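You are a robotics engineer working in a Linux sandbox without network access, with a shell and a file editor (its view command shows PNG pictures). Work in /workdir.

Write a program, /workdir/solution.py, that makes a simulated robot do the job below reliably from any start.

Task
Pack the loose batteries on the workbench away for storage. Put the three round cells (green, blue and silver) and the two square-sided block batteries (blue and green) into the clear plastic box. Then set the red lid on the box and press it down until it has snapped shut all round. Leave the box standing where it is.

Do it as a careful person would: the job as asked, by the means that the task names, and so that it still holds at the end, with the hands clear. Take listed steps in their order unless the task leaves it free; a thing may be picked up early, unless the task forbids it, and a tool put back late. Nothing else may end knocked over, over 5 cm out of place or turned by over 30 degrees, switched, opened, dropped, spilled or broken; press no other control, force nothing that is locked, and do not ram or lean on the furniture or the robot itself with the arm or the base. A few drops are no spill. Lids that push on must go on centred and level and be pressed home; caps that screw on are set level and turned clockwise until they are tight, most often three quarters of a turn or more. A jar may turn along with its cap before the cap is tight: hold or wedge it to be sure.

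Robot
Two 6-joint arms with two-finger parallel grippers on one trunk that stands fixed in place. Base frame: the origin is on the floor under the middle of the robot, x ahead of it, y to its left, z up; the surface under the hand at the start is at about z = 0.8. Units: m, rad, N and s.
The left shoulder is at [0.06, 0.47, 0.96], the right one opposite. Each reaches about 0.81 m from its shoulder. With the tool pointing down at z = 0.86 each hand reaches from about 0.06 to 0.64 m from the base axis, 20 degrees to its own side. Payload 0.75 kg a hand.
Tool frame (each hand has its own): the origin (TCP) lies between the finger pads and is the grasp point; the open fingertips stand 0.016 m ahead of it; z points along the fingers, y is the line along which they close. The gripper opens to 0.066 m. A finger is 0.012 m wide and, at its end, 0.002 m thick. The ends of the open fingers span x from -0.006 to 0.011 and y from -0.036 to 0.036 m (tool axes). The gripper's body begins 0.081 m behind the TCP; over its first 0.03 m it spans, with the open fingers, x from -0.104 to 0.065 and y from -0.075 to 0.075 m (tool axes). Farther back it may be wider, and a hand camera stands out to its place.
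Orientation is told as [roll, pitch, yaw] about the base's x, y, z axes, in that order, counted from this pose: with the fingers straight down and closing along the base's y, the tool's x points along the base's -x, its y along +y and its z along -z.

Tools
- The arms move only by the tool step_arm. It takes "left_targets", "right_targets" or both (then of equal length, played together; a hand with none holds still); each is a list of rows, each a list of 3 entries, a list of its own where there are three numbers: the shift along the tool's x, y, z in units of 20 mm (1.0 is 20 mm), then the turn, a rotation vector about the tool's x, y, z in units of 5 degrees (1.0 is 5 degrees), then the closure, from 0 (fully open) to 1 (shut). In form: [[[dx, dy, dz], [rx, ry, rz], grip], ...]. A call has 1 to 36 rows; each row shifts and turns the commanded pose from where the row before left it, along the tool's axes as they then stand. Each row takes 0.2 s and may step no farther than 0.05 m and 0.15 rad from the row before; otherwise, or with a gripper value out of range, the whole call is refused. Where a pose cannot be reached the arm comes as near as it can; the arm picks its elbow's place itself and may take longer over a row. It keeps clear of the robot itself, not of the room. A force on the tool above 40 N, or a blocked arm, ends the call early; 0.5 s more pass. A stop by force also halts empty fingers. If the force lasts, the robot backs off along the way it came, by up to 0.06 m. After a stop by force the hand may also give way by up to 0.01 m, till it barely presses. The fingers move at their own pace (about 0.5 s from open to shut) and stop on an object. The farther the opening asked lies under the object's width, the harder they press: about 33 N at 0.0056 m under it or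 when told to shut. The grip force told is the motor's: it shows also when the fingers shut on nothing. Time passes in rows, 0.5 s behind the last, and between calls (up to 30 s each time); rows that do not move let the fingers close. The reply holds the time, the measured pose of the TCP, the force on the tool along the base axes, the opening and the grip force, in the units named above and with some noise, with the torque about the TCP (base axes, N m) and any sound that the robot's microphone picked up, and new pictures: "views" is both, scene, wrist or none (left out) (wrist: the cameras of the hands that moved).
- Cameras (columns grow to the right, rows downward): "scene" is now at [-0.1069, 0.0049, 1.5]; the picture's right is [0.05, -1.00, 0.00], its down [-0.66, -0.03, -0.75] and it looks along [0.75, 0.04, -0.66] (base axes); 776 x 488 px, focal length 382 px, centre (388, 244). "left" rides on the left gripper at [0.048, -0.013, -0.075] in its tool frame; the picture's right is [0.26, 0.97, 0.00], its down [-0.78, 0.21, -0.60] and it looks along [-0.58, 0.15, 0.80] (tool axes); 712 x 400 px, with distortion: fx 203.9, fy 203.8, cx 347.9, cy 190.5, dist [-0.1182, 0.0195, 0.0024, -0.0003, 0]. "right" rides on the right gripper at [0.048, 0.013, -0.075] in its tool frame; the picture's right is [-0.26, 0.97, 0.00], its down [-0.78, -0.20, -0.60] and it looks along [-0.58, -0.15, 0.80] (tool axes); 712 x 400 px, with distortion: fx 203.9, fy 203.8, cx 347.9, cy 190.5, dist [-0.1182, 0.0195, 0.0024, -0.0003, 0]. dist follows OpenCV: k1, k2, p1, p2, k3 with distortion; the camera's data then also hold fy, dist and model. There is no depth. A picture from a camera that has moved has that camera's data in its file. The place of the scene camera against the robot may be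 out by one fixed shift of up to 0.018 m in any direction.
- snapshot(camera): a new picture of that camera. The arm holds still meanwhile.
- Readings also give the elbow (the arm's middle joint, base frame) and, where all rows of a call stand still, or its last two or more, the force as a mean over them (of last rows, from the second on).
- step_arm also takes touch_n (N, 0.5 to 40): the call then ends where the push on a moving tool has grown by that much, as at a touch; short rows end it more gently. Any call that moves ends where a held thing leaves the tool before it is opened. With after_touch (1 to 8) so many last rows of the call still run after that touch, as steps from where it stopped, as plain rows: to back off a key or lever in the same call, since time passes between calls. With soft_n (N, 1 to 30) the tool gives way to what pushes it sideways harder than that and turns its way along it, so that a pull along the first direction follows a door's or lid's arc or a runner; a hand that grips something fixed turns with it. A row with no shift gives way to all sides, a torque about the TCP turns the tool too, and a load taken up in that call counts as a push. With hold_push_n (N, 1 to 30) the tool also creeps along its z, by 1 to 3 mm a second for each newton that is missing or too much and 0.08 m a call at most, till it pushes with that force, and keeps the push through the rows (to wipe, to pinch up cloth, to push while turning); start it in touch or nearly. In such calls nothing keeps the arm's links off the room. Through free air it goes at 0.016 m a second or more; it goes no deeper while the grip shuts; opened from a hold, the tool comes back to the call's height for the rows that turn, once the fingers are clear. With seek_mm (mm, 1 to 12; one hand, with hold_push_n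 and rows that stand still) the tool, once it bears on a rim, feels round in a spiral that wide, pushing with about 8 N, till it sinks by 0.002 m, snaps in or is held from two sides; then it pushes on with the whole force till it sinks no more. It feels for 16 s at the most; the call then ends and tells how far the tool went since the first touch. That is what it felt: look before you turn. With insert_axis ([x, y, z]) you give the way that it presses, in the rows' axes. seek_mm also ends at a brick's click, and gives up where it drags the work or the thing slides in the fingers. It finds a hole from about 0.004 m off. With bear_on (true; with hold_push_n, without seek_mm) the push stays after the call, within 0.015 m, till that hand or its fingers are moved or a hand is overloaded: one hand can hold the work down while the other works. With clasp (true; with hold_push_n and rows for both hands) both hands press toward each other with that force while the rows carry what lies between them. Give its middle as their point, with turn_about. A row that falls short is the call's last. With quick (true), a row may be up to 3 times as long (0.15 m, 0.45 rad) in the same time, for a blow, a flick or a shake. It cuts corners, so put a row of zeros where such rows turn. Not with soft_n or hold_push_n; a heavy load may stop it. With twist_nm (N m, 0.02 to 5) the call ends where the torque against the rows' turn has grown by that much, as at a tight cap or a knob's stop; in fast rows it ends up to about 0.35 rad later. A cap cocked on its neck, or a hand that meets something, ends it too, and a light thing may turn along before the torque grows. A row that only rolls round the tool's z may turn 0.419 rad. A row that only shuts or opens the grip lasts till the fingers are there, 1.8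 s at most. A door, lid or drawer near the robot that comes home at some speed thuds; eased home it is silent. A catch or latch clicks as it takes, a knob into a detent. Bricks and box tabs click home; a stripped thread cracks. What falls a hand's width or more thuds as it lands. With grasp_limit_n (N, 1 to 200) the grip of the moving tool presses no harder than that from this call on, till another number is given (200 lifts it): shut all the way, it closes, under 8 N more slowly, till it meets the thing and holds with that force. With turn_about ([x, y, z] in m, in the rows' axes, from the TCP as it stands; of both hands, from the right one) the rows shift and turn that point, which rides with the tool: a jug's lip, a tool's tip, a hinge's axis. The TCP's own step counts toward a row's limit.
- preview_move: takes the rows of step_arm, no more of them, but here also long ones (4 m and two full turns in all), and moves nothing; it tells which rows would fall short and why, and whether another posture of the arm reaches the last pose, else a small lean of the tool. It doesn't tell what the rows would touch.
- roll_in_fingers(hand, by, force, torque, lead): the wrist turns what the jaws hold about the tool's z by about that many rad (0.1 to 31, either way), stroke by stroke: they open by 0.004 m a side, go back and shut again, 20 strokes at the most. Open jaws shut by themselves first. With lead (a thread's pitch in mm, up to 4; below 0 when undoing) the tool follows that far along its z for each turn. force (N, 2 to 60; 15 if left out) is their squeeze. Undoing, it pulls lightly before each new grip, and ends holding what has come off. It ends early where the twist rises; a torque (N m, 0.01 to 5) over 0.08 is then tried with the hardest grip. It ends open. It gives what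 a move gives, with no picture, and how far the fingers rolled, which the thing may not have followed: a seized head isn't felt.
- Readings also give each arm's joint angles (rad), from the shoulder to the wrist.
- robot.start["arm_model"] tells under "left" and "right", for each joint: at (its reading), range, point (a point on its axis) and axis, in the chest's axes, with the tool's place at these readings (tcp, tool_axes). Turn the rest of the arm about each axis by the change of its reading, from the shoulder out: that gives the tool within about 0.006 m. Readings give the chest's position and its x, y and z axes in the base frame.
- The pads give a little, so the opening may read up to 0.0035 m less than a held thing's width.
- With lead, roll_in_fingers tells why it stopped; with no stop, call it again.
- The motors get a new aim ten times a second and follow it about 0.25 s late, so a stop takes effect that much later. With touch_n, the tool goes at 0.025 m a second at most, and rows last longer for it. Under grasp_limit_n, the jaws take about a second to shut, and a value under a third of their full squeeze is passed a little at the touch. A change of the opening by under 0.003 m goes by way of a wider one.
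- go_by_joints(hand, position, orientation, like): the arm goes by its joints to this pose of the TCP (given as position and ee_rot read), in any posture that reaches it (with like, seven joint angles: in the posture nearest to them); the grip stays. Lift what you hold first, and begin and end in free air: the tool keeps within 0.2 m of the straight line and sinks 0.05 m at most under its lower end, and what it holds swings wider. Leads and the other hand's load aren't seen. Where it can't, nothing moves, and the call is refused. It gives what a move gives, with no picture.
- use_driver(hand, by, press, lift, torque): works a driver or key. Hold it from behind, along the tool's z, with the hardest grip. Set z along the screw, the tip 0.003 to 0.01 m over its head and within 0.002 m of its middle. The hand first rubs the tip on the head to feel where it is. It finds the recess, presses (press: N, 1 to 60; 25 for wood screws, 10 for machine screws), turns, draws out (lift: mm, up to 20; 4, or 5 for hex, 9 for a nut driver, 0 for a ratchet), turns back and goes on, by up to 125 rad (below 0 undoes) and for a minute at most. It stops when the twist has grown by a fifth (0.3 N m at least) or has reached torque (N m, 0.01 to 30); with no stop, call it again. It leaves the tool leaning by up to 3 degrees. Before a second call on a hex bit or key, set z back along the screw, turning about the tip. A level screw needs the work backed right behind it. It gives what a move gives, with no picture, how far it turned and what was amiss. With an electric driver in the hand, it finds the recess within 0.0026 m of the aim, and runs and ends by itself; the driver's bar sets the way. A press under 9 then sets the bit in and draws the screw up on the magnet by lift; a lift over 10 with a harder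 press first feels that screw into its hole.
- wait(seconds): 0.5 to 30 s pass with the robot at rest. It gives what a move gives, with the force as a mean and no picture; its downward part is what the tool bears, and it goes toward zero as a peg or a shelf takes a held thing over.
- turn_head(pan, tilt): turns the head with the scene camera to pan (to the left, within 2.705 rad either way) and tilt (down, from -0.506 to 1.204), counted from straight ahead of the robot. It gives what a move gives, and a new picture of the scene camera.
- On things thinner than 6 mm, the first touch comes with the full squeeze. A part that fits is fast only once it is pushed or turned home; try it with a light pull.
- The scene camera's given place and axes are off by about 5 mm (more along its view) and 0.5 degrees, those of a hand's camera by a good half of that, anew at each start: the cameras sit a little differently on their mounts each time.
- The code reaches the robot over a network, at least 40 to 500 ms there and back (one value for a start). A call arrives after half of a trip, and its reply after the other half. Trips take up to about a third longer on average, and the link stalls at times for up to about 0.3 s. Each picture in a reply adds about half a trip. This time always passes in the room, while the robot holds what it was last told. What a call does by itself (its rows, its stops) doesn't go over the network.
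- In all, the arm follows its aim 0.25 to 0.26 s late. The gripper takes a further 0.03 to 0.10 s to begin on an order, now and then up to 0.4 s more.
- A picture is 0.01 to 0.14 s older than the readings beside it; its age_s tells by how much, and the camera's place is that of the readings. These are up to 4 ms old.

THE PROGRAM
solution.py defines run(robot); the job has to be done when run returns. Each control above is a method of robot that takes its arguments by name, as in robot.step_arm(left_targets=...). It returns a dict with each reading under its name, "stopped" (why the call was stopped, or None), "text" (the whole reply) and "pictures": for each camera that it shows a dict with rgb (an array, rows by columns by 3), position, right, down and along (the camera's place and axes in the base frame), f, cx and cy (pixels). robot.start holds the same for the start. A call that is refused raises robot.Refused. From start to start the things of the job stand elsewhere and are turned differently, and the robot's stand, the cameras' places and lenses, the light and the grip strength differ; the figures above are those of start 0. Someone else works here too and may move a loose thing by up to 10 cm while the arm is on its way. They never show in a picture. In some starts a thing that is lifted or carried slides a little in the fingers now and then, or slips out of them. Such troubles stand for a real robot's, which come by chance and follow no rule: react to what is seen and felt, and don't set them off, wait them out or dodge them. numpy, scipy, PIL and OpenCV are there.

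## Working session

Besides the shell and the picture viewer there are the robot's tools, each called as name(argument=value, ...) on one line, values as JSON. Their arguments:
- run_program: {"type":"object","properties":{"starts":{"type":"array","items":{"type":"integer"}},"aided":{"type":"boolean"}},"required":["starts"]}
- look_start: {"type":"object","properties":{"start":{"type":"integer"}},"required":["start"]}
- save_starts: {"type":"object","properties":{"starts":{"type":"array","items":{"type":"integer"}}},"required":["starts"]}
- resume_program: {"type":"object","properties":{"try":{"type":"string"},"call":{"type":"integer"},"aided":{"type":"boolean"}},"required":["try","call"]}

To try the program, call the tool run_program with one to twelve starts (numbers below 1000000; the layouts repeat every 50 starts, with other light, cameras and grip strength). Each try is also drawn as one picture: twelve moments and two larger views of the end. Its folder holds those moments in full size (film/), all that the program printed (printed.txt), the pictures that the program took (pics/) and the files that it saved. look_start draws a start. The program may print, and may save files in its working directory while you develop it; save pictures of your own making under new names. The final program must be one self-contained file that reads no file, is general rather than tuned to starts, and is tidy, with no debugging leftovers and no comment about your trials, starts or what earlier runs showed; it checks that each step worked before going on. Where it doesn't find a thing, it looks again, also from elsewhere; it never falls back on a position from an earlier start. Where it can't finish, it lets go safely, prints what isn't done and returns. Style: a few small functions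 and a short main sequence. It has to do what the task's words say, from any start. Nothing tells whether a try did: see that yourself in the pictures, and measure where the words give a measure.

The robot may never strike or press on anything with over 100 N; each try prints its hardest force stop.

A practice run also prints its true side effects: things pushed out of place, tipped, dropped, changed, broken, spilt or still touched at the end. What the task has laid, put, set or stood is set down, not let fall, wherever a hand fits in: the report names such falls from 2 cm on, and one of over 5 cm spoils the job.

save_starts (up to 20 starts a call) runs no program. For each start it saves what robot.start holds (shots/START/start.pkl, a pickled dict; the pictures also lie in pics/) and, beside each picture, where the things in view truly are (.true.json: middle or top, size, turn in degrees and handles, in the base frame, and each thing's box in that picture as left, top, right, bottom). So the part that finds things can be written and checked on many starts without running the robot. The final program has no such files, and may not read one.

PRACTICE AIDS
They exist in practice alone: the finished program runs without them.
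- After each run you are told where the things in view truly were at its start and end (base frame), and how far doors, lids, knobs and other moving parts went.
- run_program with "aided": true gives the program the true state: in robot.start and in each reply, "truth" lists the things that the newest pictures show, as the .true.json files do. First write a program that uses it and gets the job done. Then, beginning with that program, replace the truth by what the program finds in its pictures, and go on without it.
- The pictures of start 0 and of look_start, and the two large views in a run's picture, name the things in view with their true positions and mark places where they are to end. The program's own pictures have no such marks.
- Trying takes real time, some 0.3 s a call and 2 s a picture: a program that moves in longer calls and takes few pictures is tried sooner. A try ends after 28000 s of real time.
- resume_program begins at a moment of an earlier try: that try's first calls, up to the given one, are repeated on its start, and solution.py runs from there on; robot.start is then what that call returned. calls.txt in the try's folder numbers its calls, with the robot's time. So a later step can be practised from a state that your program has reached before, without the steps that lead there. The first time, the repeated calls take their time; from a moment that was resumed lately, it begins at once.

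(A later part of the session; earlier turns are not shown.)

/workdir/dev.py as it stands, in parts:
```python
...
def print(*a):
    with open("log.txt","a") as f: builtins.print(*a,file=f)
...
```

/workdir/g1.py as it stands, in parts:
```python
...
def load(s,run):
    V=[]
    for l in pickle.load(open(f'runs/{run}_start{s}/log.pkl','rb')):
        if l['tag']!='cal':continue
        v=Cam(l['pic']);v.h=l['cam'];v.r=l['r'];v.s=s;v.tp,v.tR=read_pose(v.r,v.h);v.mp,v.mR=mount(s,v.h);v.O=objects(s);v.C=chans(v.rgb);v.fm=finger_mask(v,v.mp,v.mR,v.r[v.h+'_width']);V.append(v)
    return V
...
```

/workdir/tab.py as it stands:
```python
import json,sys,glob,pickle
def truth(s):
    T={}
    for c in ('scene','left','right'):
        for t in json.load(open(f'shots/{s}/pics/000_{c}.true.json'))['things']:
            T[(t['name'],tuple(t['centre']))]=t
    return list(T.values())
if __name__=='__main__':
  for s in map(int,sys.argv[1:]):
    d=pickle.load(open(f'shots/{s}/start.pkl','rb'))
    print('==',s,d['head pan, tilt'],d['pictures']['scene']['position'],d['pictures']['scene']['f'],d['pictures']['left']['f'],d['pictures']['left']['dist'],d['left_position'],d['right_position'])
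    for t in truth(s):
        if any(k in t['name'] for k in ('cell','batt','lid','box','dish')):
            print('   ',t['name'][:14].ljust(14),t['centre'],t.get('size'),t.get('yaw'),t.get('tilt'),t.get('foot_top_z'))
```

View /workdir/start0/pics/000_scene.png

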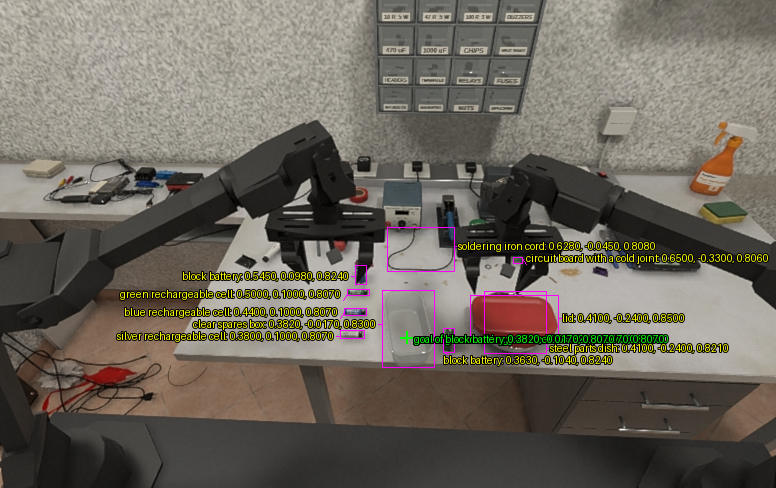

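```bash
cd /workdir && python tab.py $(seq 0 19) | cut -c1-120 | grep -v cell; python -c "
import json
print(json.dumps(json.load(open('shots/0/pics/000_scene.true.json')))[:5000])"; ls runs runs/004_start0 runs/004_start0/pics
```

```text
== 0 [0.047, 0.723] [-0.1069  0.0049  1.5   ] 381.7 203.9 [-0.1182  0.0195  0.0024 -0.0003  0.    ] [0.2744, 0.0944, 1.1
    green recharge [0.5, 0.1, 0.807] [0.014, 0.014, 0.05] 0.0 90 [0.8, 0.813]
    clear spares b [0.382, -0.017, 0.83] [0.162, 0.09, 0.061] -171.0 0 [0.8, 0.861]
    blue rechargea [0.44, 0.1, 0.807] [0.014, 0.014, 0.05] 0.0 90 [0.8, 0.813]
    silver recharg [0.38, 0.1, 0.807] [0.014, 0.014, 0.05] 0.0 90 [0.8, 0.813]
    block battery  [0.545, 0.098, 0.824] [0.026, 0.018, 0.048] -146.0 0 [0.8, 0.848]
    block battery  [0.363, -0.104, 0.824] [0.026, 0.018, 0.048] 168.0 0 [0.8, 0.848]
    lid            [0.41, -0.24, 0.85] [0.17, 0.098, 0.017] -90.0 0 [0.842, 0.859]
    steel parts di [0.41, -0.24, 0.821] [0.15, 0.146, 0.042] -90.0 0 [0.8, 0.842]
== 1 [-0.098, 0.876] [-0.1169 -0.0088  1.4853] 337.1 203.9 [-0.1182  0.0195  0.0024 -0.0003  0.    ] [0.3273, 0.2604, 1.
    green recharge [0.4, 0.2, 0.807] [0.014, 0.014, 0.05] 0.0 90 [0.8, 0.813]
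    clear spares b [0.291, 0.062, 0.83] [0.162, 0.09, 0.061] 54.0 0 [0.8, 0.861]
    blue rechargea [0.34, 0.2, 0.807] [0.014, 0.014, 0.05] 0.0 90 [0.8, 0.813]
    silver recharg [0.28, 0.2, 0.807] [0.014, 0.014, 0.05] 0.0 90 [0.8, 0.813]
    block battery  [0.449, 0.159, 0.824] [0.026, 0.018, 0.048] 173.0 0 [0.8, 0.848]
    block battery  [0.413, -0.002, 0.824] [0.026, 0.018, 0.048] -159.0 0 [0.8, 0.848]
    lid            [0.31, -0.14, 0.85] [0.17, 0.098, 0.017] -90.0 0 [0.842, 0.859]
    steel parts di [0.31, -0.14, 0.821] [0.15, 0.146, 0.042] -90.0 0 [0.8, 0.842]
== 2 [0.208, 1.049] [-0.1313  0.0159  1.4708] 357.3 203.9 [-0.1182  0.0195  0.0024 -0.0003  0.    ] [0.2672, 0.1145, 1.0
    green recharge [0.5, 0.15, 0.807] [0.014, 0.014, 0.05] 0.0 90 [0.8, 0.813]
    clear spares b [0.391, 0.015, 0.83] [0.162, 0.09, 0.061] -68.0 0 [0.8, 0.861]
    blue rechargea [0.44, 0.15, 0.807] [0.014, 0.014, 0.05] 0.0 90 [0.8, 0.813]
    silver recharg [0.38, 0.15, 0.807] [0.014, 0.014, 0.05] 0.0 90 [0.8, 0.813]
    block battery  [0.503, 0.096, 0.824] [0.026, 0.018, 0.048] -17.0 0 [0.8, 0.848]
    block battery  [0.522, -0.025, 0.824] [0.026, 0.018, 0.048] -8.0 0 [0.8, 0.848]
    lid            [0.41, -0.19, 0.85] [0.17, 0.098, 0.017] -90.0 0 [0.842, 0.859]
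    steel parts di [0.41, -0.19, 0.821] [0.15, 0.146, 0.042] -90.0 0 [0.8, 0.842]
== 3 [0.278, 0.838] [-0.1174  0.0256  1.4889] 329.3 203.9 [-0.1182  0.0195  0.0024 -0.0003  0.    ] [0.2921, 0.201, 1.10
    green recharge [0.4, 0.2, 0.807] [0.014, 0.014, 0.05] 0.0 90 [0.8, 0.813]
    clear spares b [0.28, 0.025, 0.83] [0.162, 0.09, 0.061] 4.0 0 [0.8, 0.861]
    blue rechargea [0.34, 0.2, 0.807] [0.014, 0.014, 0.05] 0.0 90 [0.8, 0.813]
    silver recharg [0.28, 0.2, 0.807] [0.014, 0.014, 0.05] 0.0 90 [0.8, 0.813]
    block battery  [0.37, 0.131, 0.824] [0.026, 0.018, 0.048] -96.0 0 [0.8, 0.848]
    block battery  [0.419, 0.018, 0.824] [0.026, 0.018, 0.048] -156.0 0 [0.8, 0.848]
    lid            [0.31, -0.14, 0.85] [0.17, 0.098, 0.017] -90.0 0 [0.842, 0.859]
    steel parts di [0.31, -0.14, 0.821] [0.15, 0.146, 0.042] -90.0 0 [0.8, 0.842]
== 4 [0.218, 0.991] [-0.1269  0.0177  1.4753] 309.6 203.9 [-0.1182  0.0195  0.0024 -0.0003  0.    ] [0.3669, 0.2583, 1.0
    green recharge [0.5, 0.2, 0.807] [0.014, 0.014, 0.05] 0.0 90 [0.8, 0.813]
    clear spares b [0.411, 0.044, 0.83] [0.162, 0.09, 0.061] 154.0 0 [0.8, 0.861]
    blue rechargea [0.44, 0.2, 0.807] [0.014, 0.014, 0.05] 0.0 90 [0.8, 0.813]
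    silver recharg [0.38, 0.2, 0.807] [0.014, 0.014, 0.05] 0.0 90 [0.8, 0.813]
    block battery  [0.561, 0.082, 0.824] [0.026, 0.018, 0.048] -128.0 0 [0.8, 0.848]
    block battery  [0.554, -0.061, 0.824] [0.026, 0.018, 0.048] -131.0 0 [0.8, 0.848]
    lid            [0.41, -0.14, 0.85] [0.17, 0.098, 0.017] -90.0 0 [0.842, 0.859]
    steel parts di [0.41, -0.14, 0.821] [0.15, 0.146, 0.042] -90.0 0 [0.8, 0.842]
== 5 [0.293, 1.063] [-0.1341  0.0219  1.4698] 387.8 203.9 [-0.1182  0.0195  0.0024 -0.0003  0.    ] [0.2663, 0.1161, 1.1
    green recharge [0.45, 0.15, 0.807] [0.014, 0.014, 0.05] 0.0 90 [0.8, 0.813]
    clear spares b [0.317, 0.013, 0.83] [0.162, 0.09, 0.061] -82.0 0 [0.8, 0.861]
    blue rechargea [0.39, 0.15, 0.807] [0.014, 0.014, 0.05] 0.0 90 [0.8, 0.813]
    silver recharg [0.33, 0.15, 0.807] [0.014, 0.014, 0.05] 0.0 90 [0.8, 0.813]
    block battery  [0.444, 0.0, 0.824] [0.026, 0.018, 0.048] -56.0 0 [0.8, 0.848]
    block battery  [0.418, -0.057, 0.824] [0.026, 0.018, 0.048] -175.0 0 [0.8, 0.848]
    lid            [0.36, -0.19, 0.85] [0.17, 0.098, 0.017] -90.0 0 [0.842, 0.859]
    steel parts di [0.36, -0.19, 0.821] [0.15, 0.146, 0.042] -90.0 0 [0.8, 0.842]
== 6 [-0.279, 1.019] [-0.1304 -0.022   1.4731] 387.3 203.9 [-0.1182  0.0195  0.0024 -0.0003  0.    ] [0.3583, 0.2162, 1.
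    green recharge [0.5, 0.15, 0.807] [0.014, 0.014, 0.05] 0.0 90 [0.8, 0.813]
    clear spares b [0.37, 0.012, 0.83] [0.162, 0.09, 0.061] -81.0 0 [0.8, 0.861]
    blue rechargea [0.44, 0.15, 0.807] [0.014, 0.014, 0.05] 0.0 90 [0.8, 0.813]
    silver recharg [0.38, 0.15, 0.807] [0.014, 0.014, 0.05] 0.0 90 [0.8, 0.813]
    block battery  [0.453, 0.0, 0.824] [0.026, 0.018, 0.048] -102.0 0 [0.8, 0.848]
    block battery  [0.557, -0.126, 0.824] [0.026, 0.018, 0.048] -27.0 0 [0.8, 0.848]
    lid            [0.41, -0.19, 0.85] [0.17, 0.098, 0.017] -90.0 0 [0.842, 0.859]
    steel parts di [0.41, -0.19, 0.821] [0.15, 0.146, 0.042] -90.0 0 [0.8, 0.842]
== 7 [0.117, 0.97] [-0.1239  0.0098  1.4771] 366.7 203.9 [-0.1182  0.0195  0.0024 -0.0003  0.    ] [0.3269, 0.1381, 1.04
    green recharge [0.45, 0.1, 0.807] [0.014, 0.014, 0.05] 0.0 90 [0.8, 0.813]
    clear spares b [0.326, -0.036, 0.83] [0.162, 0.09, 0.061] 117.0 0 [0.8, 0.861]
    blue rechargea [0.39, 0.1, 0.807] [0.014, 0.014, 0.05] 0.0 90 [0.8, 0.813]
    silver recharg [0.33, 0.1, 0.807] [0.014, 0.014, 0.05] 0.0 90 [0.8, 0.813]
    block battery  [0.467, 0.006, 0.824] [0.026, 0.018, 0.048] 14.0 0 [0.8, 0.848]
    block battery  [0.434, -0.065, 0.824] [0.026, 0.018, 0.048] -11.0 0 [0.8, 0.848]
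    lid            [0.36, -0.24, 0.85] [0.17, 0.098, 0.017] -90.0 0 [0.842, 0.859]
    steel parts di [0.36, -0.24, 0.821] [0.15, 0.146, 0.042] -90.0 0 [0.8, 0.842]
== 8 [-0.265, 0.909] [-0.1219 -0.0231  1.4823] 380.0 203.9 [-0.1182  0.0195  0.0024 -0.0003  0.    ] [0.3479, 0.6925, 1.
    green recharge [0.5, 0.1, 0.807] [0.014, 0.014, 0.05] 0.0 90 [0.8, 0.813]
    clear spares b [0.39, -0.05, 0.83] [0.162, 0.09, 0.061] -90.0 0 [0.8, 0.861]
    blue rechargea [0.44, 0.1, 0.807] [0.014, 0.014, 0.05] 0.0 90 [0.8, 0.813]
    silver recharg [0.38, 0.1, 0.807] [0.014, 0.014, 0.05] 0.0 90 [0.8, 0.813]
    block battery  [0.49, -0.032, 0.824] [0.026, 0.018, 0.048] 47.0 0 [0.8, 0.848]
    block battery  [0.527, -0.235, 0.824] [0.026, 0.018, 0.048] -71.0 0 [0.8, 0.848]
    lid            [0.41, -0.24, 0.85] [0.17, 0.098, 0.017] -90.0 0 [0.842, 0.859]
    steel parts di [0.41, -0.24, 0.821] [0.15, 0.146, 0.042] -90.0 0 [0.8, 0.842]
== 9 [0.185, 1.019] [-0.1287  0.0147  1.473 ] 383.7 203.9 [-0.1182  0.0195  0.0024 -0.0003  0.    ] [0.2652, 0.1185, 1.1
    green recharge [0.45, 0.1, 0.807] [0.014, 0.014, 0.05] 0.0 90 [0.8, 0.813]
    clear spares b [0.318, -0.051, 0.83] [0.162, 0.09, 0.061] -89.0 0 [0.8, 0.861]
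    blue rechargea [0.39, 0.1, 0.807] [0.014, 0.014, 0.05] 0.0 90 [0.8, 0.813]
    silver recharg [0.33, 0.1, 0.807] [0.014, 0.014, 0.05] 0.0 90 [0.8, 0.813]
    block battery  [0.48, -0.056, 0.824] [0.026, 0.018, 0.048] 115.0 0 [0.8, 0.848]
    block battery  [0.467, -0.101, 0.824] [0.026, 0.018, 0.048] 95.0 0 [0.8, 0.848]
    lid            [0.36, -0.24, 0.85] [0.17, 0.098, 0.017] -90.0 0 [0.842, 0.859]
    steel parts di [0.36, -0.24, 0.821] [0.15, 0.146, 0.042] -90.0 0 [0.8, 0.842]
== 10 [-0.017, 1.077] [-1.3220e-01 -1.3000e-03  1.4686e+00] 377.4 203.9 [-0.1182  0.0195  0.0024 -0.0003  0.    ] [0.308
    green recharge [0.45, 0.15, 0.807] [0.014, 0.014, 0.05] 0.0 90 [0.8, 0.813]
    clear spares b [0.335, -0.028, 0.83] [0.162, 0.09, 0.061] 7.0 0 [0.8, 0.861]
    blue rechargea [0.39, 0.15, 0.807] [0.014, 0.014, 0.05] 0.0 90 [0.8, 0.813]
    silver recharg [0.33, 0.15, 0.807] [0.014, 0.014, 0.05] 0.0 90 [0.8, 0.813]
    block battery  [0.465, 0.066, 0.824] [0.026, 0.018, 0.048] -55.0 0 [0.8, 0.848]
    block battery  [0.498, -0.162, 0.824] [0.026, 0.018, 0.048] 70.0 0 [0.8, 0.848]
    lid            [0.36, -0.19, 0.85] [0.17, 0.098, 0.017] -90.0 0 [0.842, 0.859]
    steel parts di [0.36, -0.19, 0.821] [0.15, 0.146, 0.042] -90.0 0 [0.8, 0.842]
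== 11 [0.253, 0.939] [-0.1237  0.0215  1.4797] 364.1 203.9 [-0.1182  0.0195  0.0024 -0.0003  0.    ] [0.3152, 0.2759, 1.
    green recharge [0.4, 0.2, 0.807] [0.014, 0.014, 0.05] 0.0 90 [0.8, 0.813]
    clear spares b [0.322, 0.068, 0.83] [0.162, 0.09, 0.061] 90.0 0 [0.8, 0.861]
    blue rechargea [0.34, 0.2, 0.807] [0.014, 0.014, 0.05] 0.0 90 [0.8, 0.813]
    silver recharg [0.28, 0.2, 0.807] [0.014, 0.014, 0.05] 0.0 90 [0.8, 0.813]
    block battery  [0.461, 0.194, 0.824] [0.026, 0.018, 0.048] -19.0 0 [0.8, 0.848]
    block battery  [0.437, 0.024, 0.824] [0.026, 0.018, 0.048] -83.0 0 [0.8, 0.848]
    lid            [0.31, -0.14, 0.85] [0.17, 0.098, 0.017] -90.0 0 [0.842, 0.859]
    steel parts di [0.31, -0.14, 0.821] [0.15, 0.146, 0.042] -90.0 0 [0.8, 0.842]
== 12 [0.108, 0.934] [-0.1211  0.0093  1.4802] 330.9 203.9 [-0.1182  0.0195  0.0024 -0.0003  0.    ] [0.3057, 0.1797, 1.
    green recharge [0.5, 0.15, 0.807] [0.014, 0.014, 0.05] 0.0 90 [0.8, 0.813]
    clear spares b [0.39, 0.0, 0.83] [0.162, 0.09, 0.061] -90.0 0 [0.8, 0.861]
    blue rechargea [0.44, 0.15, 0.807] [0.014, 0.014, 0.05] 0.0 90 [0.8, 0.813]
    silver recharg [0.38, 0.15, 0.807] [0.014, 0.014, 0.05] 0.0 90 [0.8, 0.813]
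    block battery  [0.531, 0.031, 0.824] [0.026, 0.018, 0.048] 138.0 0 [0.8, 0.848]
    block battery  [0.473, 0.032, 0.824] [0.026, 0.018, 0.048] 92.0 0 [0.8, 0.848]
    lid            [0.41, -0.19, 0.85] [0.17, 0.098, 0.017] -90.0 0 [0.842, 0.859]
    steel parts di [0.41, -0.19, 0.821] [0.15, 0.146, 0.042] -90.0 0 [0.8, 0.842]
== 13 [0.243, 1.011] [-0.129   0.0193  1.4738] 357.9 203.9 [-0.1182  0.0195  0.0024 -0.0003  0.    ] [0.3352, 0.115, 1.0
    green recharge [0.45, 0.1, 0.807] [0.014, 0.014, 0.05] 0.0 90 [0.8, 0.813]
    clear spares b [0.327, -0.036, 0.83] [0.162, 0.09, 0.061] 109.0 0 [0.8, 0.861]
    blue rechargea [0.39, 0.1, 0.807] [0.014, 0.014, 0.05] 0.0 90 [0.8, 0.813]
    silver recharg [0.33, 0.1, 0.807] [0.014, 0.014, 0.05] 0.0 90 [0.8, 0.813]
    block battery  [0.51, 0.066, 0.824] [0.026, 0.018, 0.048] 113.0 0 [0.8, 0.848]
    block battery  [0.494, -0.23, 0.824] [0.026, 0.018, 0.048] 77.0 0 [0.8, 0.848]
    lid            [0.36, -0.24, 0.85] [0.17, 0.098, 0.017] -90.0 0 [0.842, 0.859]
    steel parts di [0.36, -0.24, 0.821] [0.15, 0.146, 0.042] -90.0 0 [0.8, 0.842]
== 14 [0.283, 0.965] [-0.1263  0.0234  1.4776] 354.6 203.9 [-0.1182  0.0195  0.0024 -0.0003  0.    ] [0.2887, 0.2055, 1.
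    green recharge [0.45, 0.2, 0.807] [0.014, 0.014, 0.05] 0.0 90 [0.8, 0.813]
    clear spares b [0.343, 0.093, 0.83] [0.162, 0.09, 0.061] 171.0 0 [0.8, 0.861]
    blue rechargea [0.39, 0.2, 0.807] [0.014, 0.014, 0.05] 0.0 90 [0.8, 0.813]
    silver recharg [0.33, 0.2, 0.807] [0.014, 0.014, 0.05] 0.0 90 [0.8, 0.813]
    block battery  [0.514, 0.069, 0.824] [0.026, 0.018, 0.048] 172.0 0 [0.8, 0.848]
    block battery  [0.467, 0.108, 0.824] [0.026, 0.018, 0.048] -146.0 0 [0.8, 0.848]
    lid            [0.36, -0.14, 0.85] [0.17, 0.098, 0.017] -90.0 0 [0.842, 0.859]
    steel parts di [0.36, -0.14, 0.821] [0.15, 0.146, 0.042] -90.0 0 [0.8, 0.842]
== 15 [0.269, 1.035] [-0.1314  0.0208  1.4718] 331.1 203.9 [-0.1182  0.0195  0.0024 -0.0003  0.    ] [0.3595, 0.215, 1.0
    green recharge [0.45, 0.2, 0.807] [0.014, 0.014, 0.05] 0.0 90 [0.8, 0.813]
    clear spares b [0.337, 0.098, 0.83] [0.162, 0.09, 0.061] -10.0 0 [0.8, 0.861]
    blue rechargea [0.39, 0.2, 0.807] [0.014, 0.014, 0.05] 0.0 90 [0.8, 0.813]
    silver recharg [0.33, 0.2, 0.807] [0.014, 0.014, 0.05] 0.0 90 [0.8, 0.813]
    block battery  [0.507, -0.013, 0.824] [0.026, 0.018, 0.048] -78.0 0 [0.8, 0.848]
    block battery  [0.433, -0.022, 0.824] [0.026, 0.018, 0.048] -178.0 0 [0.8, 0.848]
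    lid            [0.36, -0.14, 0.85] [0.17, 0.098, 0.017] -90.0 0 [0.842, 0.859]
    steel parts di [0.36, -0.14, 0.821] [0.15, 0.146, 0.042] -90.0 0 [0.8, 0.842]
== 16 [0.298, 0.86] [-0.1194  0.0269  1.4867] 343.2 203.9 [-0.1182  0.0195  0.0024 -0.0003  0.    ] [0.3325, 0.1221, 1.0
    green recharge [0.45, 0.15, 0.807] [0.014, 0.014, 0.05] 0.0 90 [0.8, 0.813]
    clear spares b [0.339, -0.036, 0.83] [0.162, 0.09, 0.061] -175.0 0 [0.8, 0.861]
    blue rechargea [0.39, 0.15, 0.807] [0.014, 0.014, 0.05] 0.0 90 [0.8, 0.813]
    silver recharg [0.33, 0.15, 0.807] [0.014, 0.014, 0.05] 0.0 90 [0.8, 0.813]
    block battery  [0.395, 0.066, 0.824] [0.026, 0.018, 0.048] 24.0 0 [0.8, 0.848]
    block battery  [0.49, -0.119, 0.824] [0.026, 0.018, 0.048] 59.0 0 [0.8, 0.848]
    lid            [0.36, -0.19, 0.85] [0.17, 0.098, 0.017] -90.0 0 [0.842, 0.859]
    steel parts di [0.36, -0.19, 0.821] [0.15, 0.146, 0.042] -90.0 0 [0.8, 0.842]
== 17 [0.051, 0.991] [-0.1252  0.0041  1.4753] 384.8 203.9 [-0.1182  0.0195  0.0024 -0.0003  0.    ] [0.2815, 0.071, 1.0
    green recharge [0.5, 0.1, 0.807] [0.014, 0.014, 0.05] 0.0 90 [0.8, 0.813]
    clear spares b [0.386, -0.037, 0.83] [0.162, 0.09, 0.061] 147.0 0 [0.8, 0.861]
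    blue rechargea [0.44, 0.1, 0.807] [0.014, 0.014, 0.05] 0.0 90 [0.8, 0.813]
    silver recharg [0.38, 0.1, 0.807] [0.014, 0.014, 0.05] 0.0 90 [0.8, 0.813]
    block battery  [0.549, -0.026, 0.824] [0.026, 0.018, 0.048] -44.0 0 [0.8, 0.848]
    block battery  [0.51, -0.159, 0.824] [0.026, 0.018, 0.048] 100.0 0 [0.8, 0.848]
    lid            [0.41, -0.24, 0.85] [0.17, 0.098, 0.017] -90.0 0 [0.842, 0.859]
    steel parts di [0.41, -0.24, 0.821] [0.15, 0.146, 0.042] -90.0 0 [0.8, 0.842]
== 18 [0.251, 1.035] [-0.131   0.0196  1.4719] 301.0 203.9 [-0.1182  0.0195  0.0024 -0.0003  0.    ] [0.351, 0.2278, 1.0
    green recharge [0.4, 0.2, 0.807] [0.014, 0.014, 0.05] 0.0 90 [0.8, 0.813]
    clear spares b [0.287, 0.042, 0.83] [0.162, 0.09, 0.061] -2.0 0 [0.8, 0.861]
    blue rechargea [0.34, 0.2, 0.807] [0.014, 0.014, 0.05] 0.0 90 [0.8, 0.813]
    silver recharg [0.28, 0.2, 0.807] [0.014, 0.014, 0.05] 0.0 90 [0.8, 0.813]
    block battery  [0.46, 0.021, 0.824] [0.026, 0.018, 0.048] -26.0 0 [0.8, 0.848]
    block battery  [0.463, -0.042, 0.824] [0.026, 0.018, 0.048] 139.0 0 [0.8, 0.848]
    lid            [0.31, -0.14, 0.85] [0.17, 0.098, 0.017] -90.0 0 [0.842, 0.859]
    steel parts di [0.31, -0.14, 0.821] [0.15, 0.146, 0.042] -90.0 0 [0.8, 0.842]
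== 19 [0.185, 0.845] [-0.1159  0.017   1.4882] 374.5 203.9 [-0.1182  0.0195  0.0024 -0.0003  0.    ] [0.3642, 0.206, 1.0
    green recharge [0.5, 0.15, 0.807] [0.014, 0.014, 0.05] 0.0 90 [0.8, 0.813]
    clear spares b [0.385, -0.002, 0.83] [0.162, 0.09, 0.061] 35.0 0 [0.8, 0.861]
    blue rechargea [0.44, 0.15, 0.807] [0.014, 0.014, 0.05] 0.0 90 [0.8, 0.813]
    silver recharg [0.38, 0.15, 0.807] [0.014, 0.014, 0.05] 0.0 90 [0.8, 0.813]
    block battery  [0.549, 0.163, 0.824] [0.026, 0.018, 0.048] -166.0 0 [0.8, 0.848]
    block battery  [0.536, -0.005, 0.824] [0.026, 0.018, 0.048] 169.0 0 [0.8, 0.848]
    lid            [0.41, -0.19, 0.85] [0.17, 0.098, 0.017] -90.0 0 [0.842, 0.859]
    steel parts di [0.41, -0.19, 0.821] [0.15, 0.146, 0.042] -90.0 0 [0.8, 0.842]
{"time_s": 0.0, "things": [{"name": "green rechargeable cell", "centre": [0.5, 0.1, 0.807], "size": [0.014, 0.014, 0.05], "yaw": 0.0, "tilt": 90, "foot_top_z": [0.8, 0.813], "box": [347, 289, 369, 295]}, {"name": "clear spares box", "centre": [0.382, -0.017, 0.83], "size": [0.162, 0.09, 0.061], "yaw": -171.0, "tilt": 0, "foot_top_z": [0.8, 0.861], "box": [382, 290, 434, 367]}, {"name": "blue rechargeable cell", "centre": [0.44, 0.1, 0.807], "size": [0.014, 0.014, 0.05], "yaw": 0.0, "tilt": 90, "foot_top_z": [0.8, 0.813], "box": [344, 308, 366, 315]}, {"name": "silver rechargeable cell", "centre": [0.38, 0.1, 0.807], "size": [0.014, 0.014, 0.05], "yaw": 0.0, "tilt": 90, "foot_top_z": [0.8, 0.813], "box": [340, 330, 364, 338]}, {"name": "block battery", "centre": [0.545, 0.098, 0.824], "size": [0.026, 0.018, 0.048], "yaw": -146.0, "tilt": 0, "foot_top_z": [0.8, 0.848], "box": [355, 265, 366, 284]}, {"name": "block battery", "centre": [0.363, -0.104, 0.824], "size": [0.026, 0.018, 0.048], "yaw": 168.0, "tilt": 0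, "foot_top_z": [0.8, 0.848], "box": [443, 328, 454, 352]}, {"name": "lid", "centre": [0.41, -0.24, 0.85], "size": [0.17, 0.098, 0.017], "yaw": -90.0, "tilt": 0, "foot_top_z": [0.842, 0.859], "box": [470, 295, 558, 338]}, {"name": "steel parts dish", "centre": [0.41, -0.24, 0.821], "size": [0.15, 0.146, 0.042], "yaw": -90.0, "tilt": 0, "foot_top_z": [0.8, 0.842], "box": [484, 291, 546, 353]}, {"name": "soldering iron cord", "centre": [0.628, -0.045, 0.808], "corners": [[0.731, -0.036, 0.822], [0.599, 0.032, 0.802], [0.586, -0.092, 0.802], [0.66, -0.135, 0.838]], "top_z": 0.838, "box": [387, 227, 454, 271]}, {"name": "brass wool tip cleaner", "centre": [0.66, -0.215, 0.814], "size": [0.062, 0.06, 0.029], "yaw": -90.0, "tilt": 0, "foot_top_z": [0.8, 0.829]}, {"name": "red spare board", "centre": [0.6, 0.095, 0.804], "size": [0.048, 0.026, 0.009], "yaw": -79.0, "tilt": 0, "foot_top_z": [0.8, 0.809]}, {"name": "circuit board with a cold joint", "centre": [0.65, -0.33, 0.806], "size": [0.08, 0.055, 0.012], "yaw": -84.0, "tilt": 0, "foot_top_z": [0.8, 0.812], "box": [513, 257, 522, 263]}]}
runs:
002_start1
003_start0
004_start0
005_start0
005_start1
005_start2
005_start4
006_start0
006_start4
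007_start0

runs/004_start0:
calls.txt
film
film.png
log.pkl
pics
printed.txt
solution.py

runs/004_start0/pics:
000_left.json
000_left.png
000_right.json
000_right.png
000_scene.json
000_scene.png
003_scene.json
003_scene.png
004_scene.json
004_scene.png
006_right.json
006_right.png
008_right.json
008_right.png
011_right.json
011_right.png
013_right.json
013_right.png
015_right.json
015_right.png
017_right.json
017_right.png
020_right.json
020_right.png
022_right.json
022_right.png
024_right.json
024_right.png
027_right.json
027_right.png
029_right.json
029_right.png
031_right.json
031_right.png
033_right.json
033_right.png
036_right.json
036_right.png
038_right.json
038_right.png
039_scene.json
039_scene.png
042_left.json
042_left.png
046_left.json
046_left.png
048_left.json
048_left.png
051_left.json
051_left.png
053_scene.json
053_scene.png
055_scene.json
055_scene.png
```

```bash
cd /workdir && cat mont.py crop.py && python mont.py v/a.png 3 0.9 runs/004_start0/pics/{006,008,011,013,020,027}_right.png runs/004_start0/pics/{042,046,051}_left.png
```

```text
import sys,cv2,numpy as np
# mont.py out cols scale files...
o=sys.argv[1];c=int(sys.argv[2]);s=float(sys.argv[3]);ims=[]
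for f in sys.argv[4:]:
    im=cv2.imread(f);im=cv2.resize(im,None,fx=s,fy=s,interpolation=cv2.INTER_AREA if s<1 else cv2.INTER_CUBIC)
    cv2.putText(im,f.split('/')[-1][:-4],(4,14),0,0.5,(0,255,255),1);ims.append(im)
H=max(i.shape[0] for i in ims);W=max(i.shape[1] for i in ims);n=-(-len(ims)//c)
M=np.zeros((H*n,W*c,3),np.uint8)
for k,i in enumerate(ims): M[k//c*H:k//c*H+i.shape[0],k%c*W:k%c*W+i.shape[1]]=i
cv2.imwrite(o,M)
import sys,cv2
# crop.py in out x0 y0 x1 y1 scale
i,o=sys.argv[1:3]; x0,y0,x1,y1=map(int,sys.argv[3:7]); s=float(sys.argv[7])
im=cv2.imread(i)[y0:y1,x0:x1]
cv2.imwrite(o,cv2.resize(im,None,fx=s,fy=s,interpolation=cv2.INTER_CUBIC))
```

View /workdir/v/a.png

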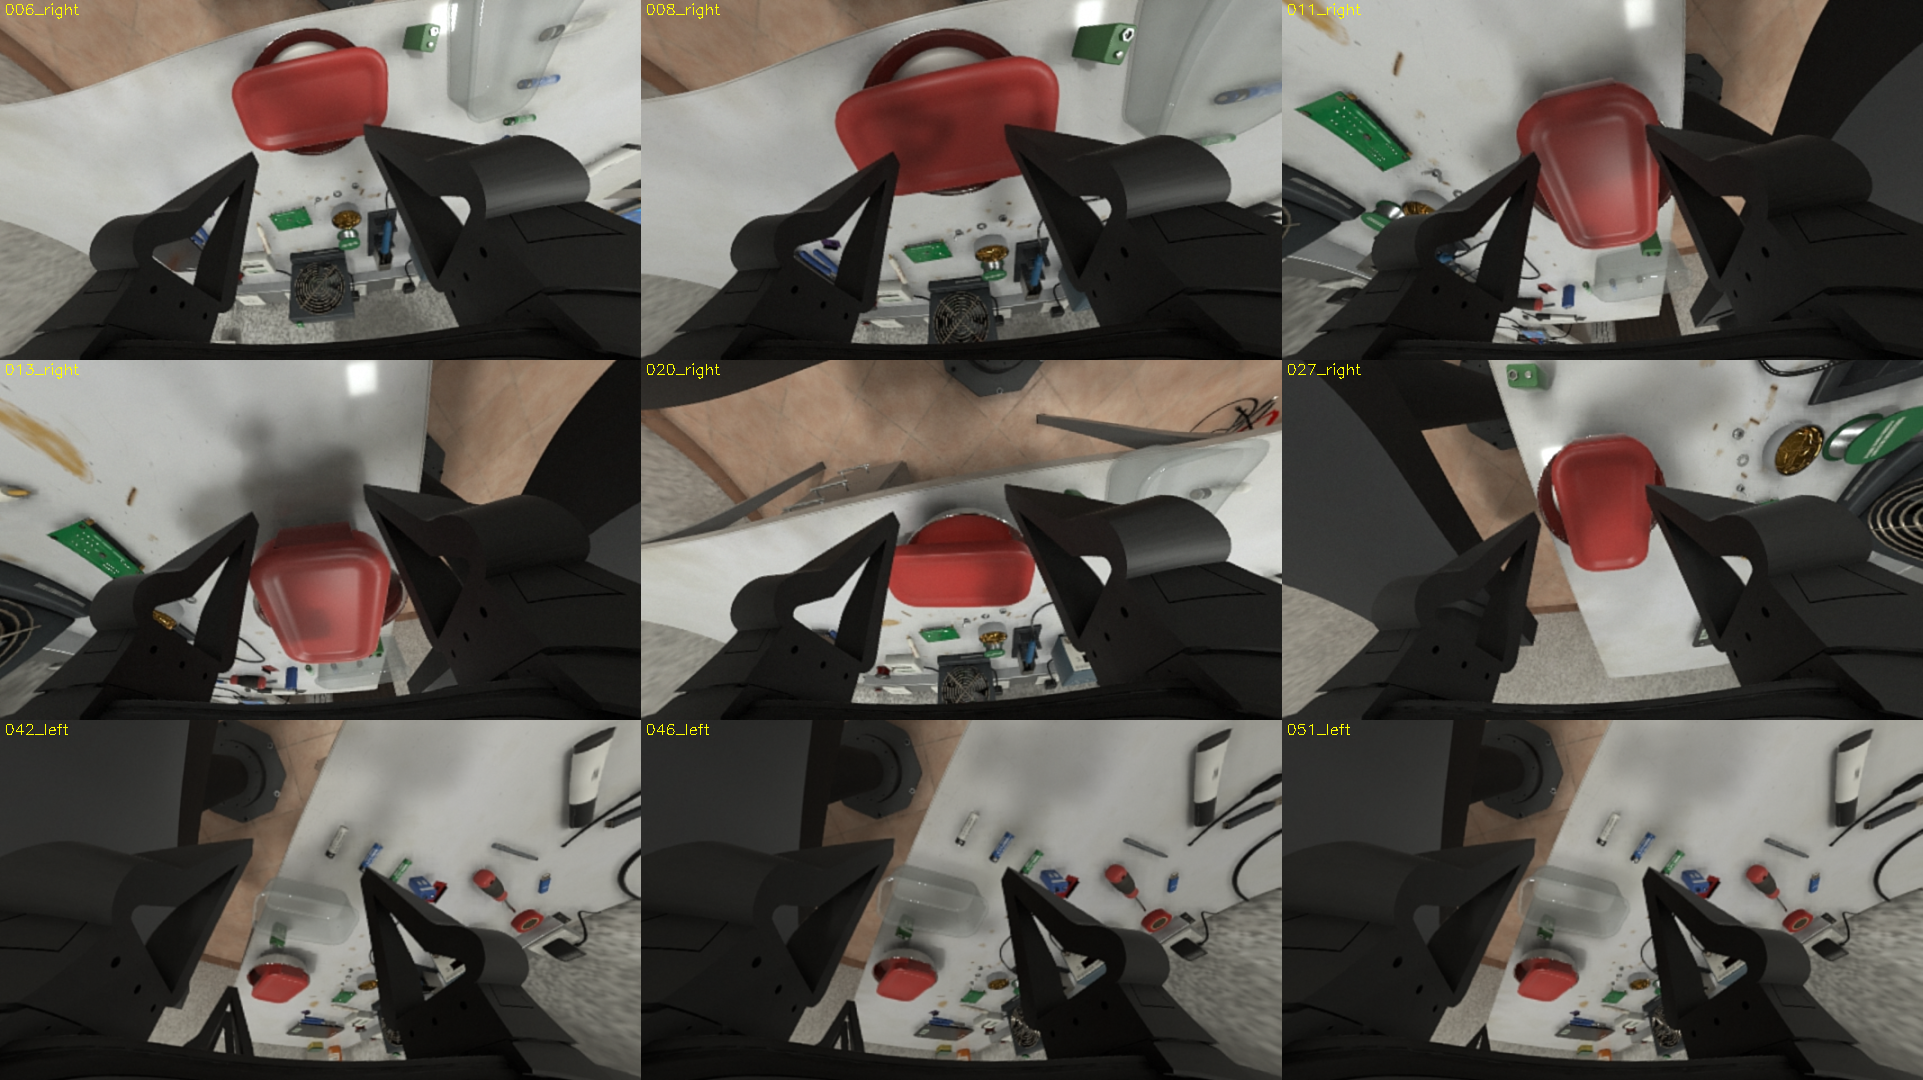

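```bash
cd /workdir && python crop.py runs/004_start0/pics/013_right.png v/b1.png 250 160 470 350 4 && python crop.py runs/004_start0/pics/015_right.png v/b2.png 220 120 490 350 3.5 && python crop.py runs/004_start0/pics/017_right.png v/b3.png 220 120 490 350 3.5 && python crop.py runs/004_start0/pics/022_right.png v/b4.png 220 120 490 350 3.5 && python mont.py v/a.png 2 1 v/b1.png v/b2.png v/b3.png v/b4.png
```

```text
(no output)
```

View /workdir/v/a.png

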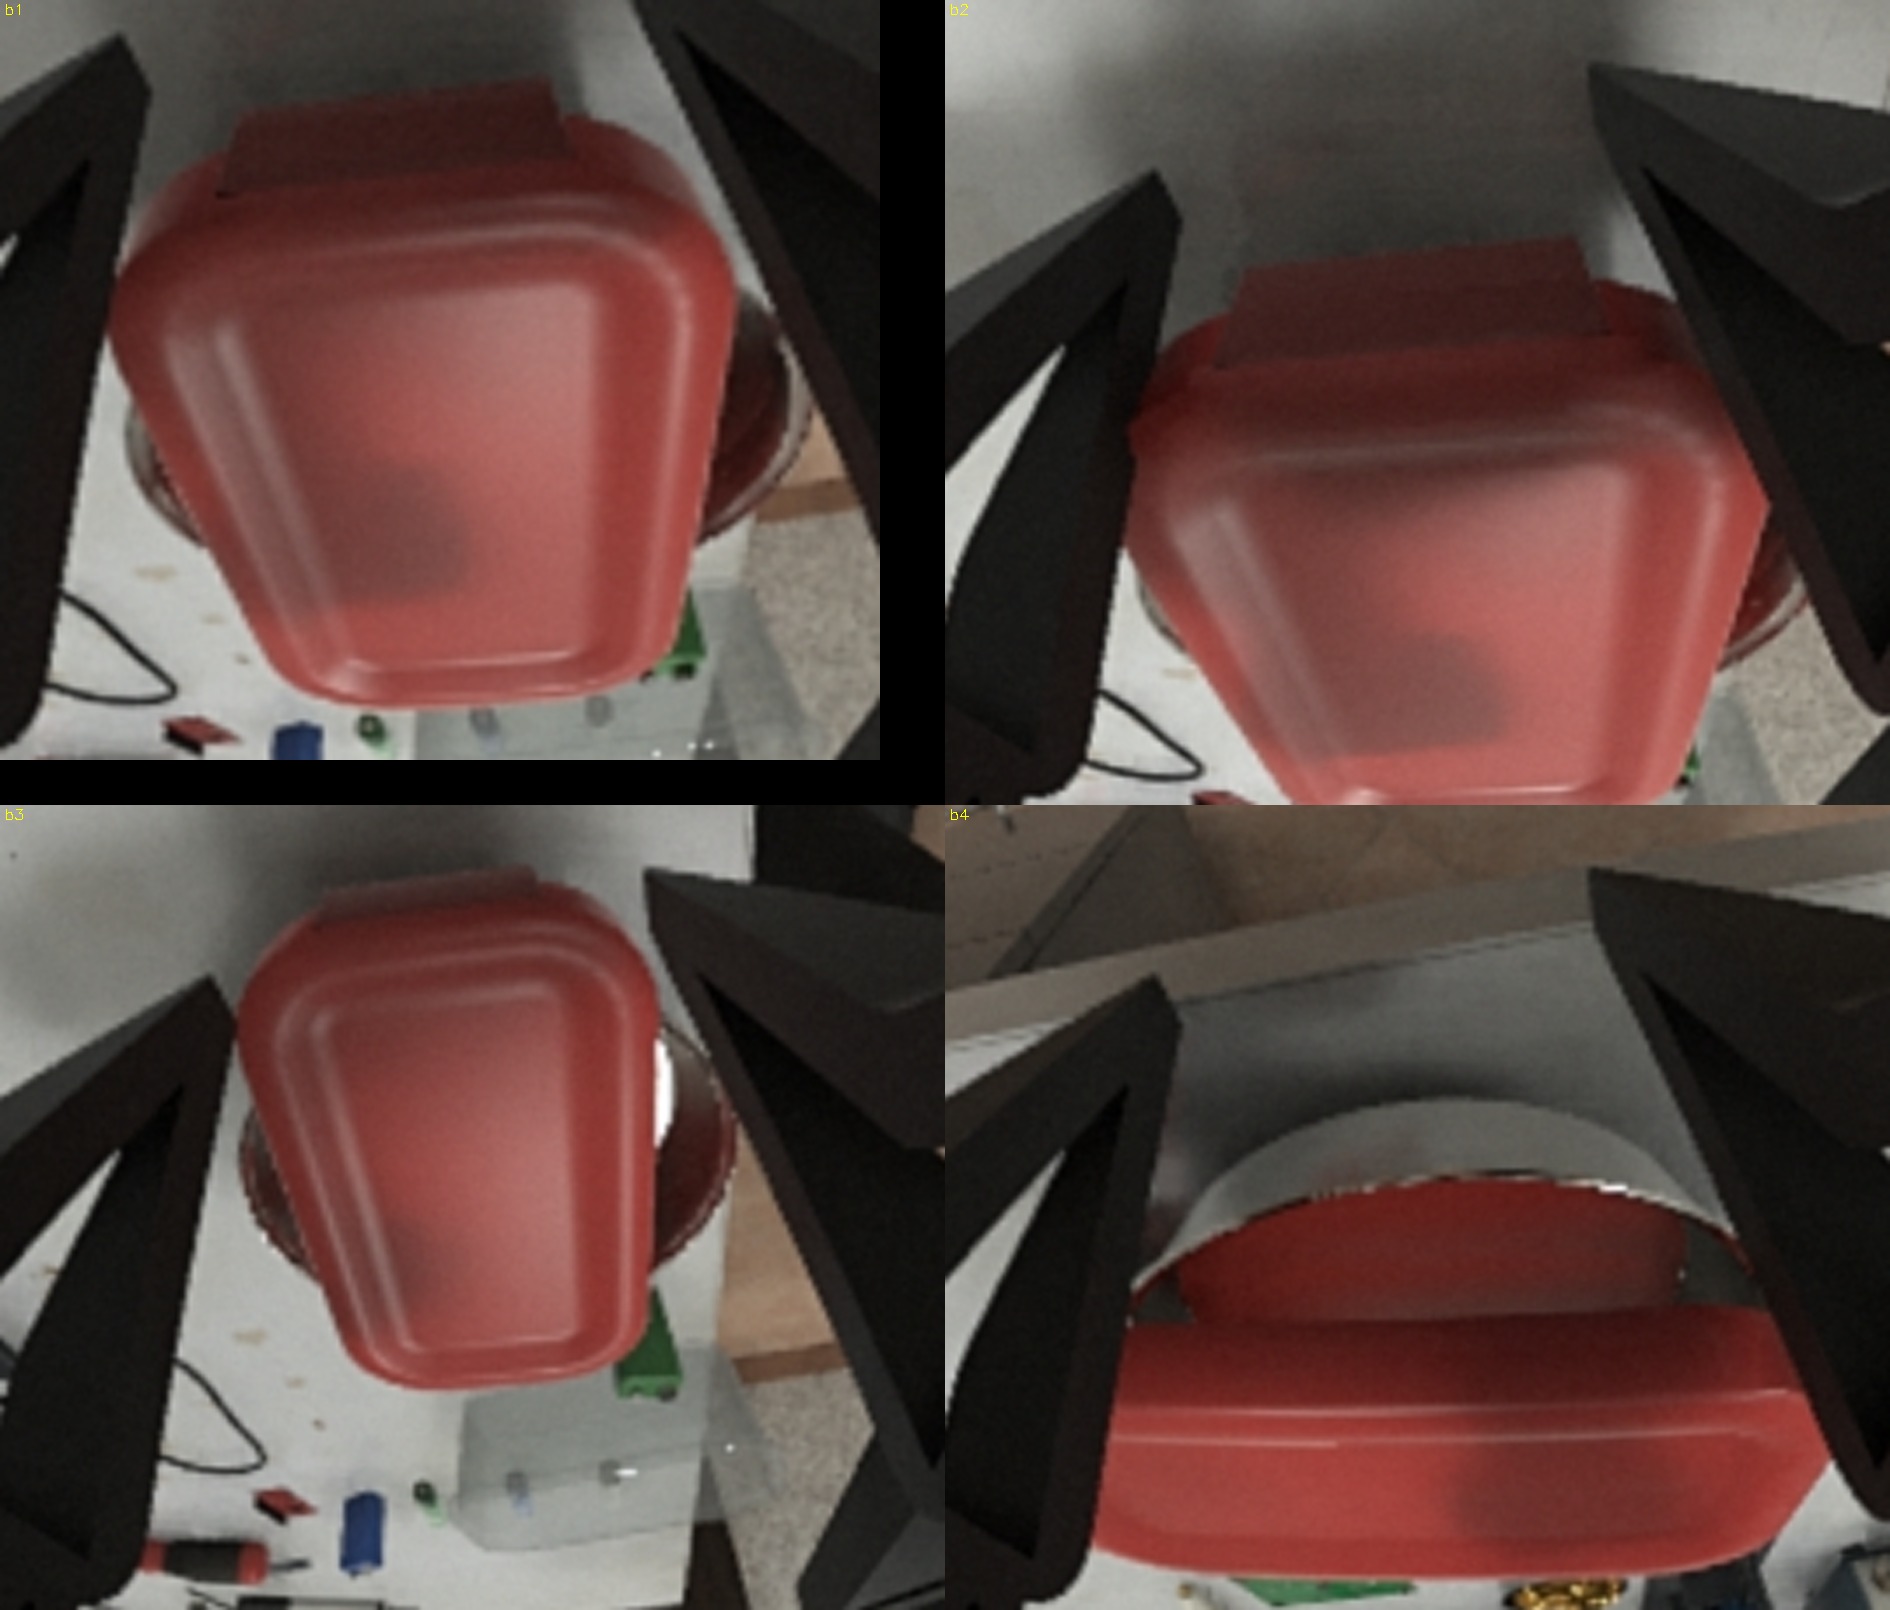

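```bash
cd /workdir && ls runs/004_start0/film; python -c "
import cv2;print(cv2.imread('runs/004_start0/film.png').shape)"; python - <<'E'
import pickle
d=pickle.load(open('/workdir/shots/0/start.pkl','rb'));print(d['arm_model']['right'])
E
```

```text
00_0s.png
01_6s.png
02_6s.png
03_12s.png
04_18s.png
05_24s.png
06_31s.png
07_37s.png
08_42s.png
09_46s.png
10_49s.png
11_49s.png
(1000, 1280, 3)
{'at': [0.88279, 0.16441, 0.0, 1.40412, 0.0, 1.58301, 0.88087], 'range': [[-3.05433, 3.05433], [-1.81514, 1.22173], [0.0, 0.0], [0.03491, 3.10669], [-3.05433, 3.05433], [-1.8326, 2.19911], [-3.05433, 3.05433]], 'point': [[0.06, -0.47, -0.0481], [0.06, -0.47, 0.0], [0.06, -0.47, 0.0], [0.1285, -0.3867, 0.2862], [0.2555, -0.2322, 0.2867], [0.319, -0.1549, 0.2869], [0.3183, -0.1557, 0.1822]], 'axis': [[0.0, 0.0, 1.0], [-0.7725, 0.635, 0.0], [0.0, 0.0, 0.0], [-0.7725, 0.635, 0.0], [0.635, 0.7725, 0.0023], [-0.7725, 0.635, 0.0001], [-0.0063, -0.0076, -1.0]], 'slides': [False, False, False, False, False, False, False], 'tcp': [0.3178, -0.1564, 0.0872], 'tool_axes': [[-1.0, -0.001, 0.0055], [-0.001, 1.0, -0.0076], [-0.0055, -0.0076, -1.0]]}
```

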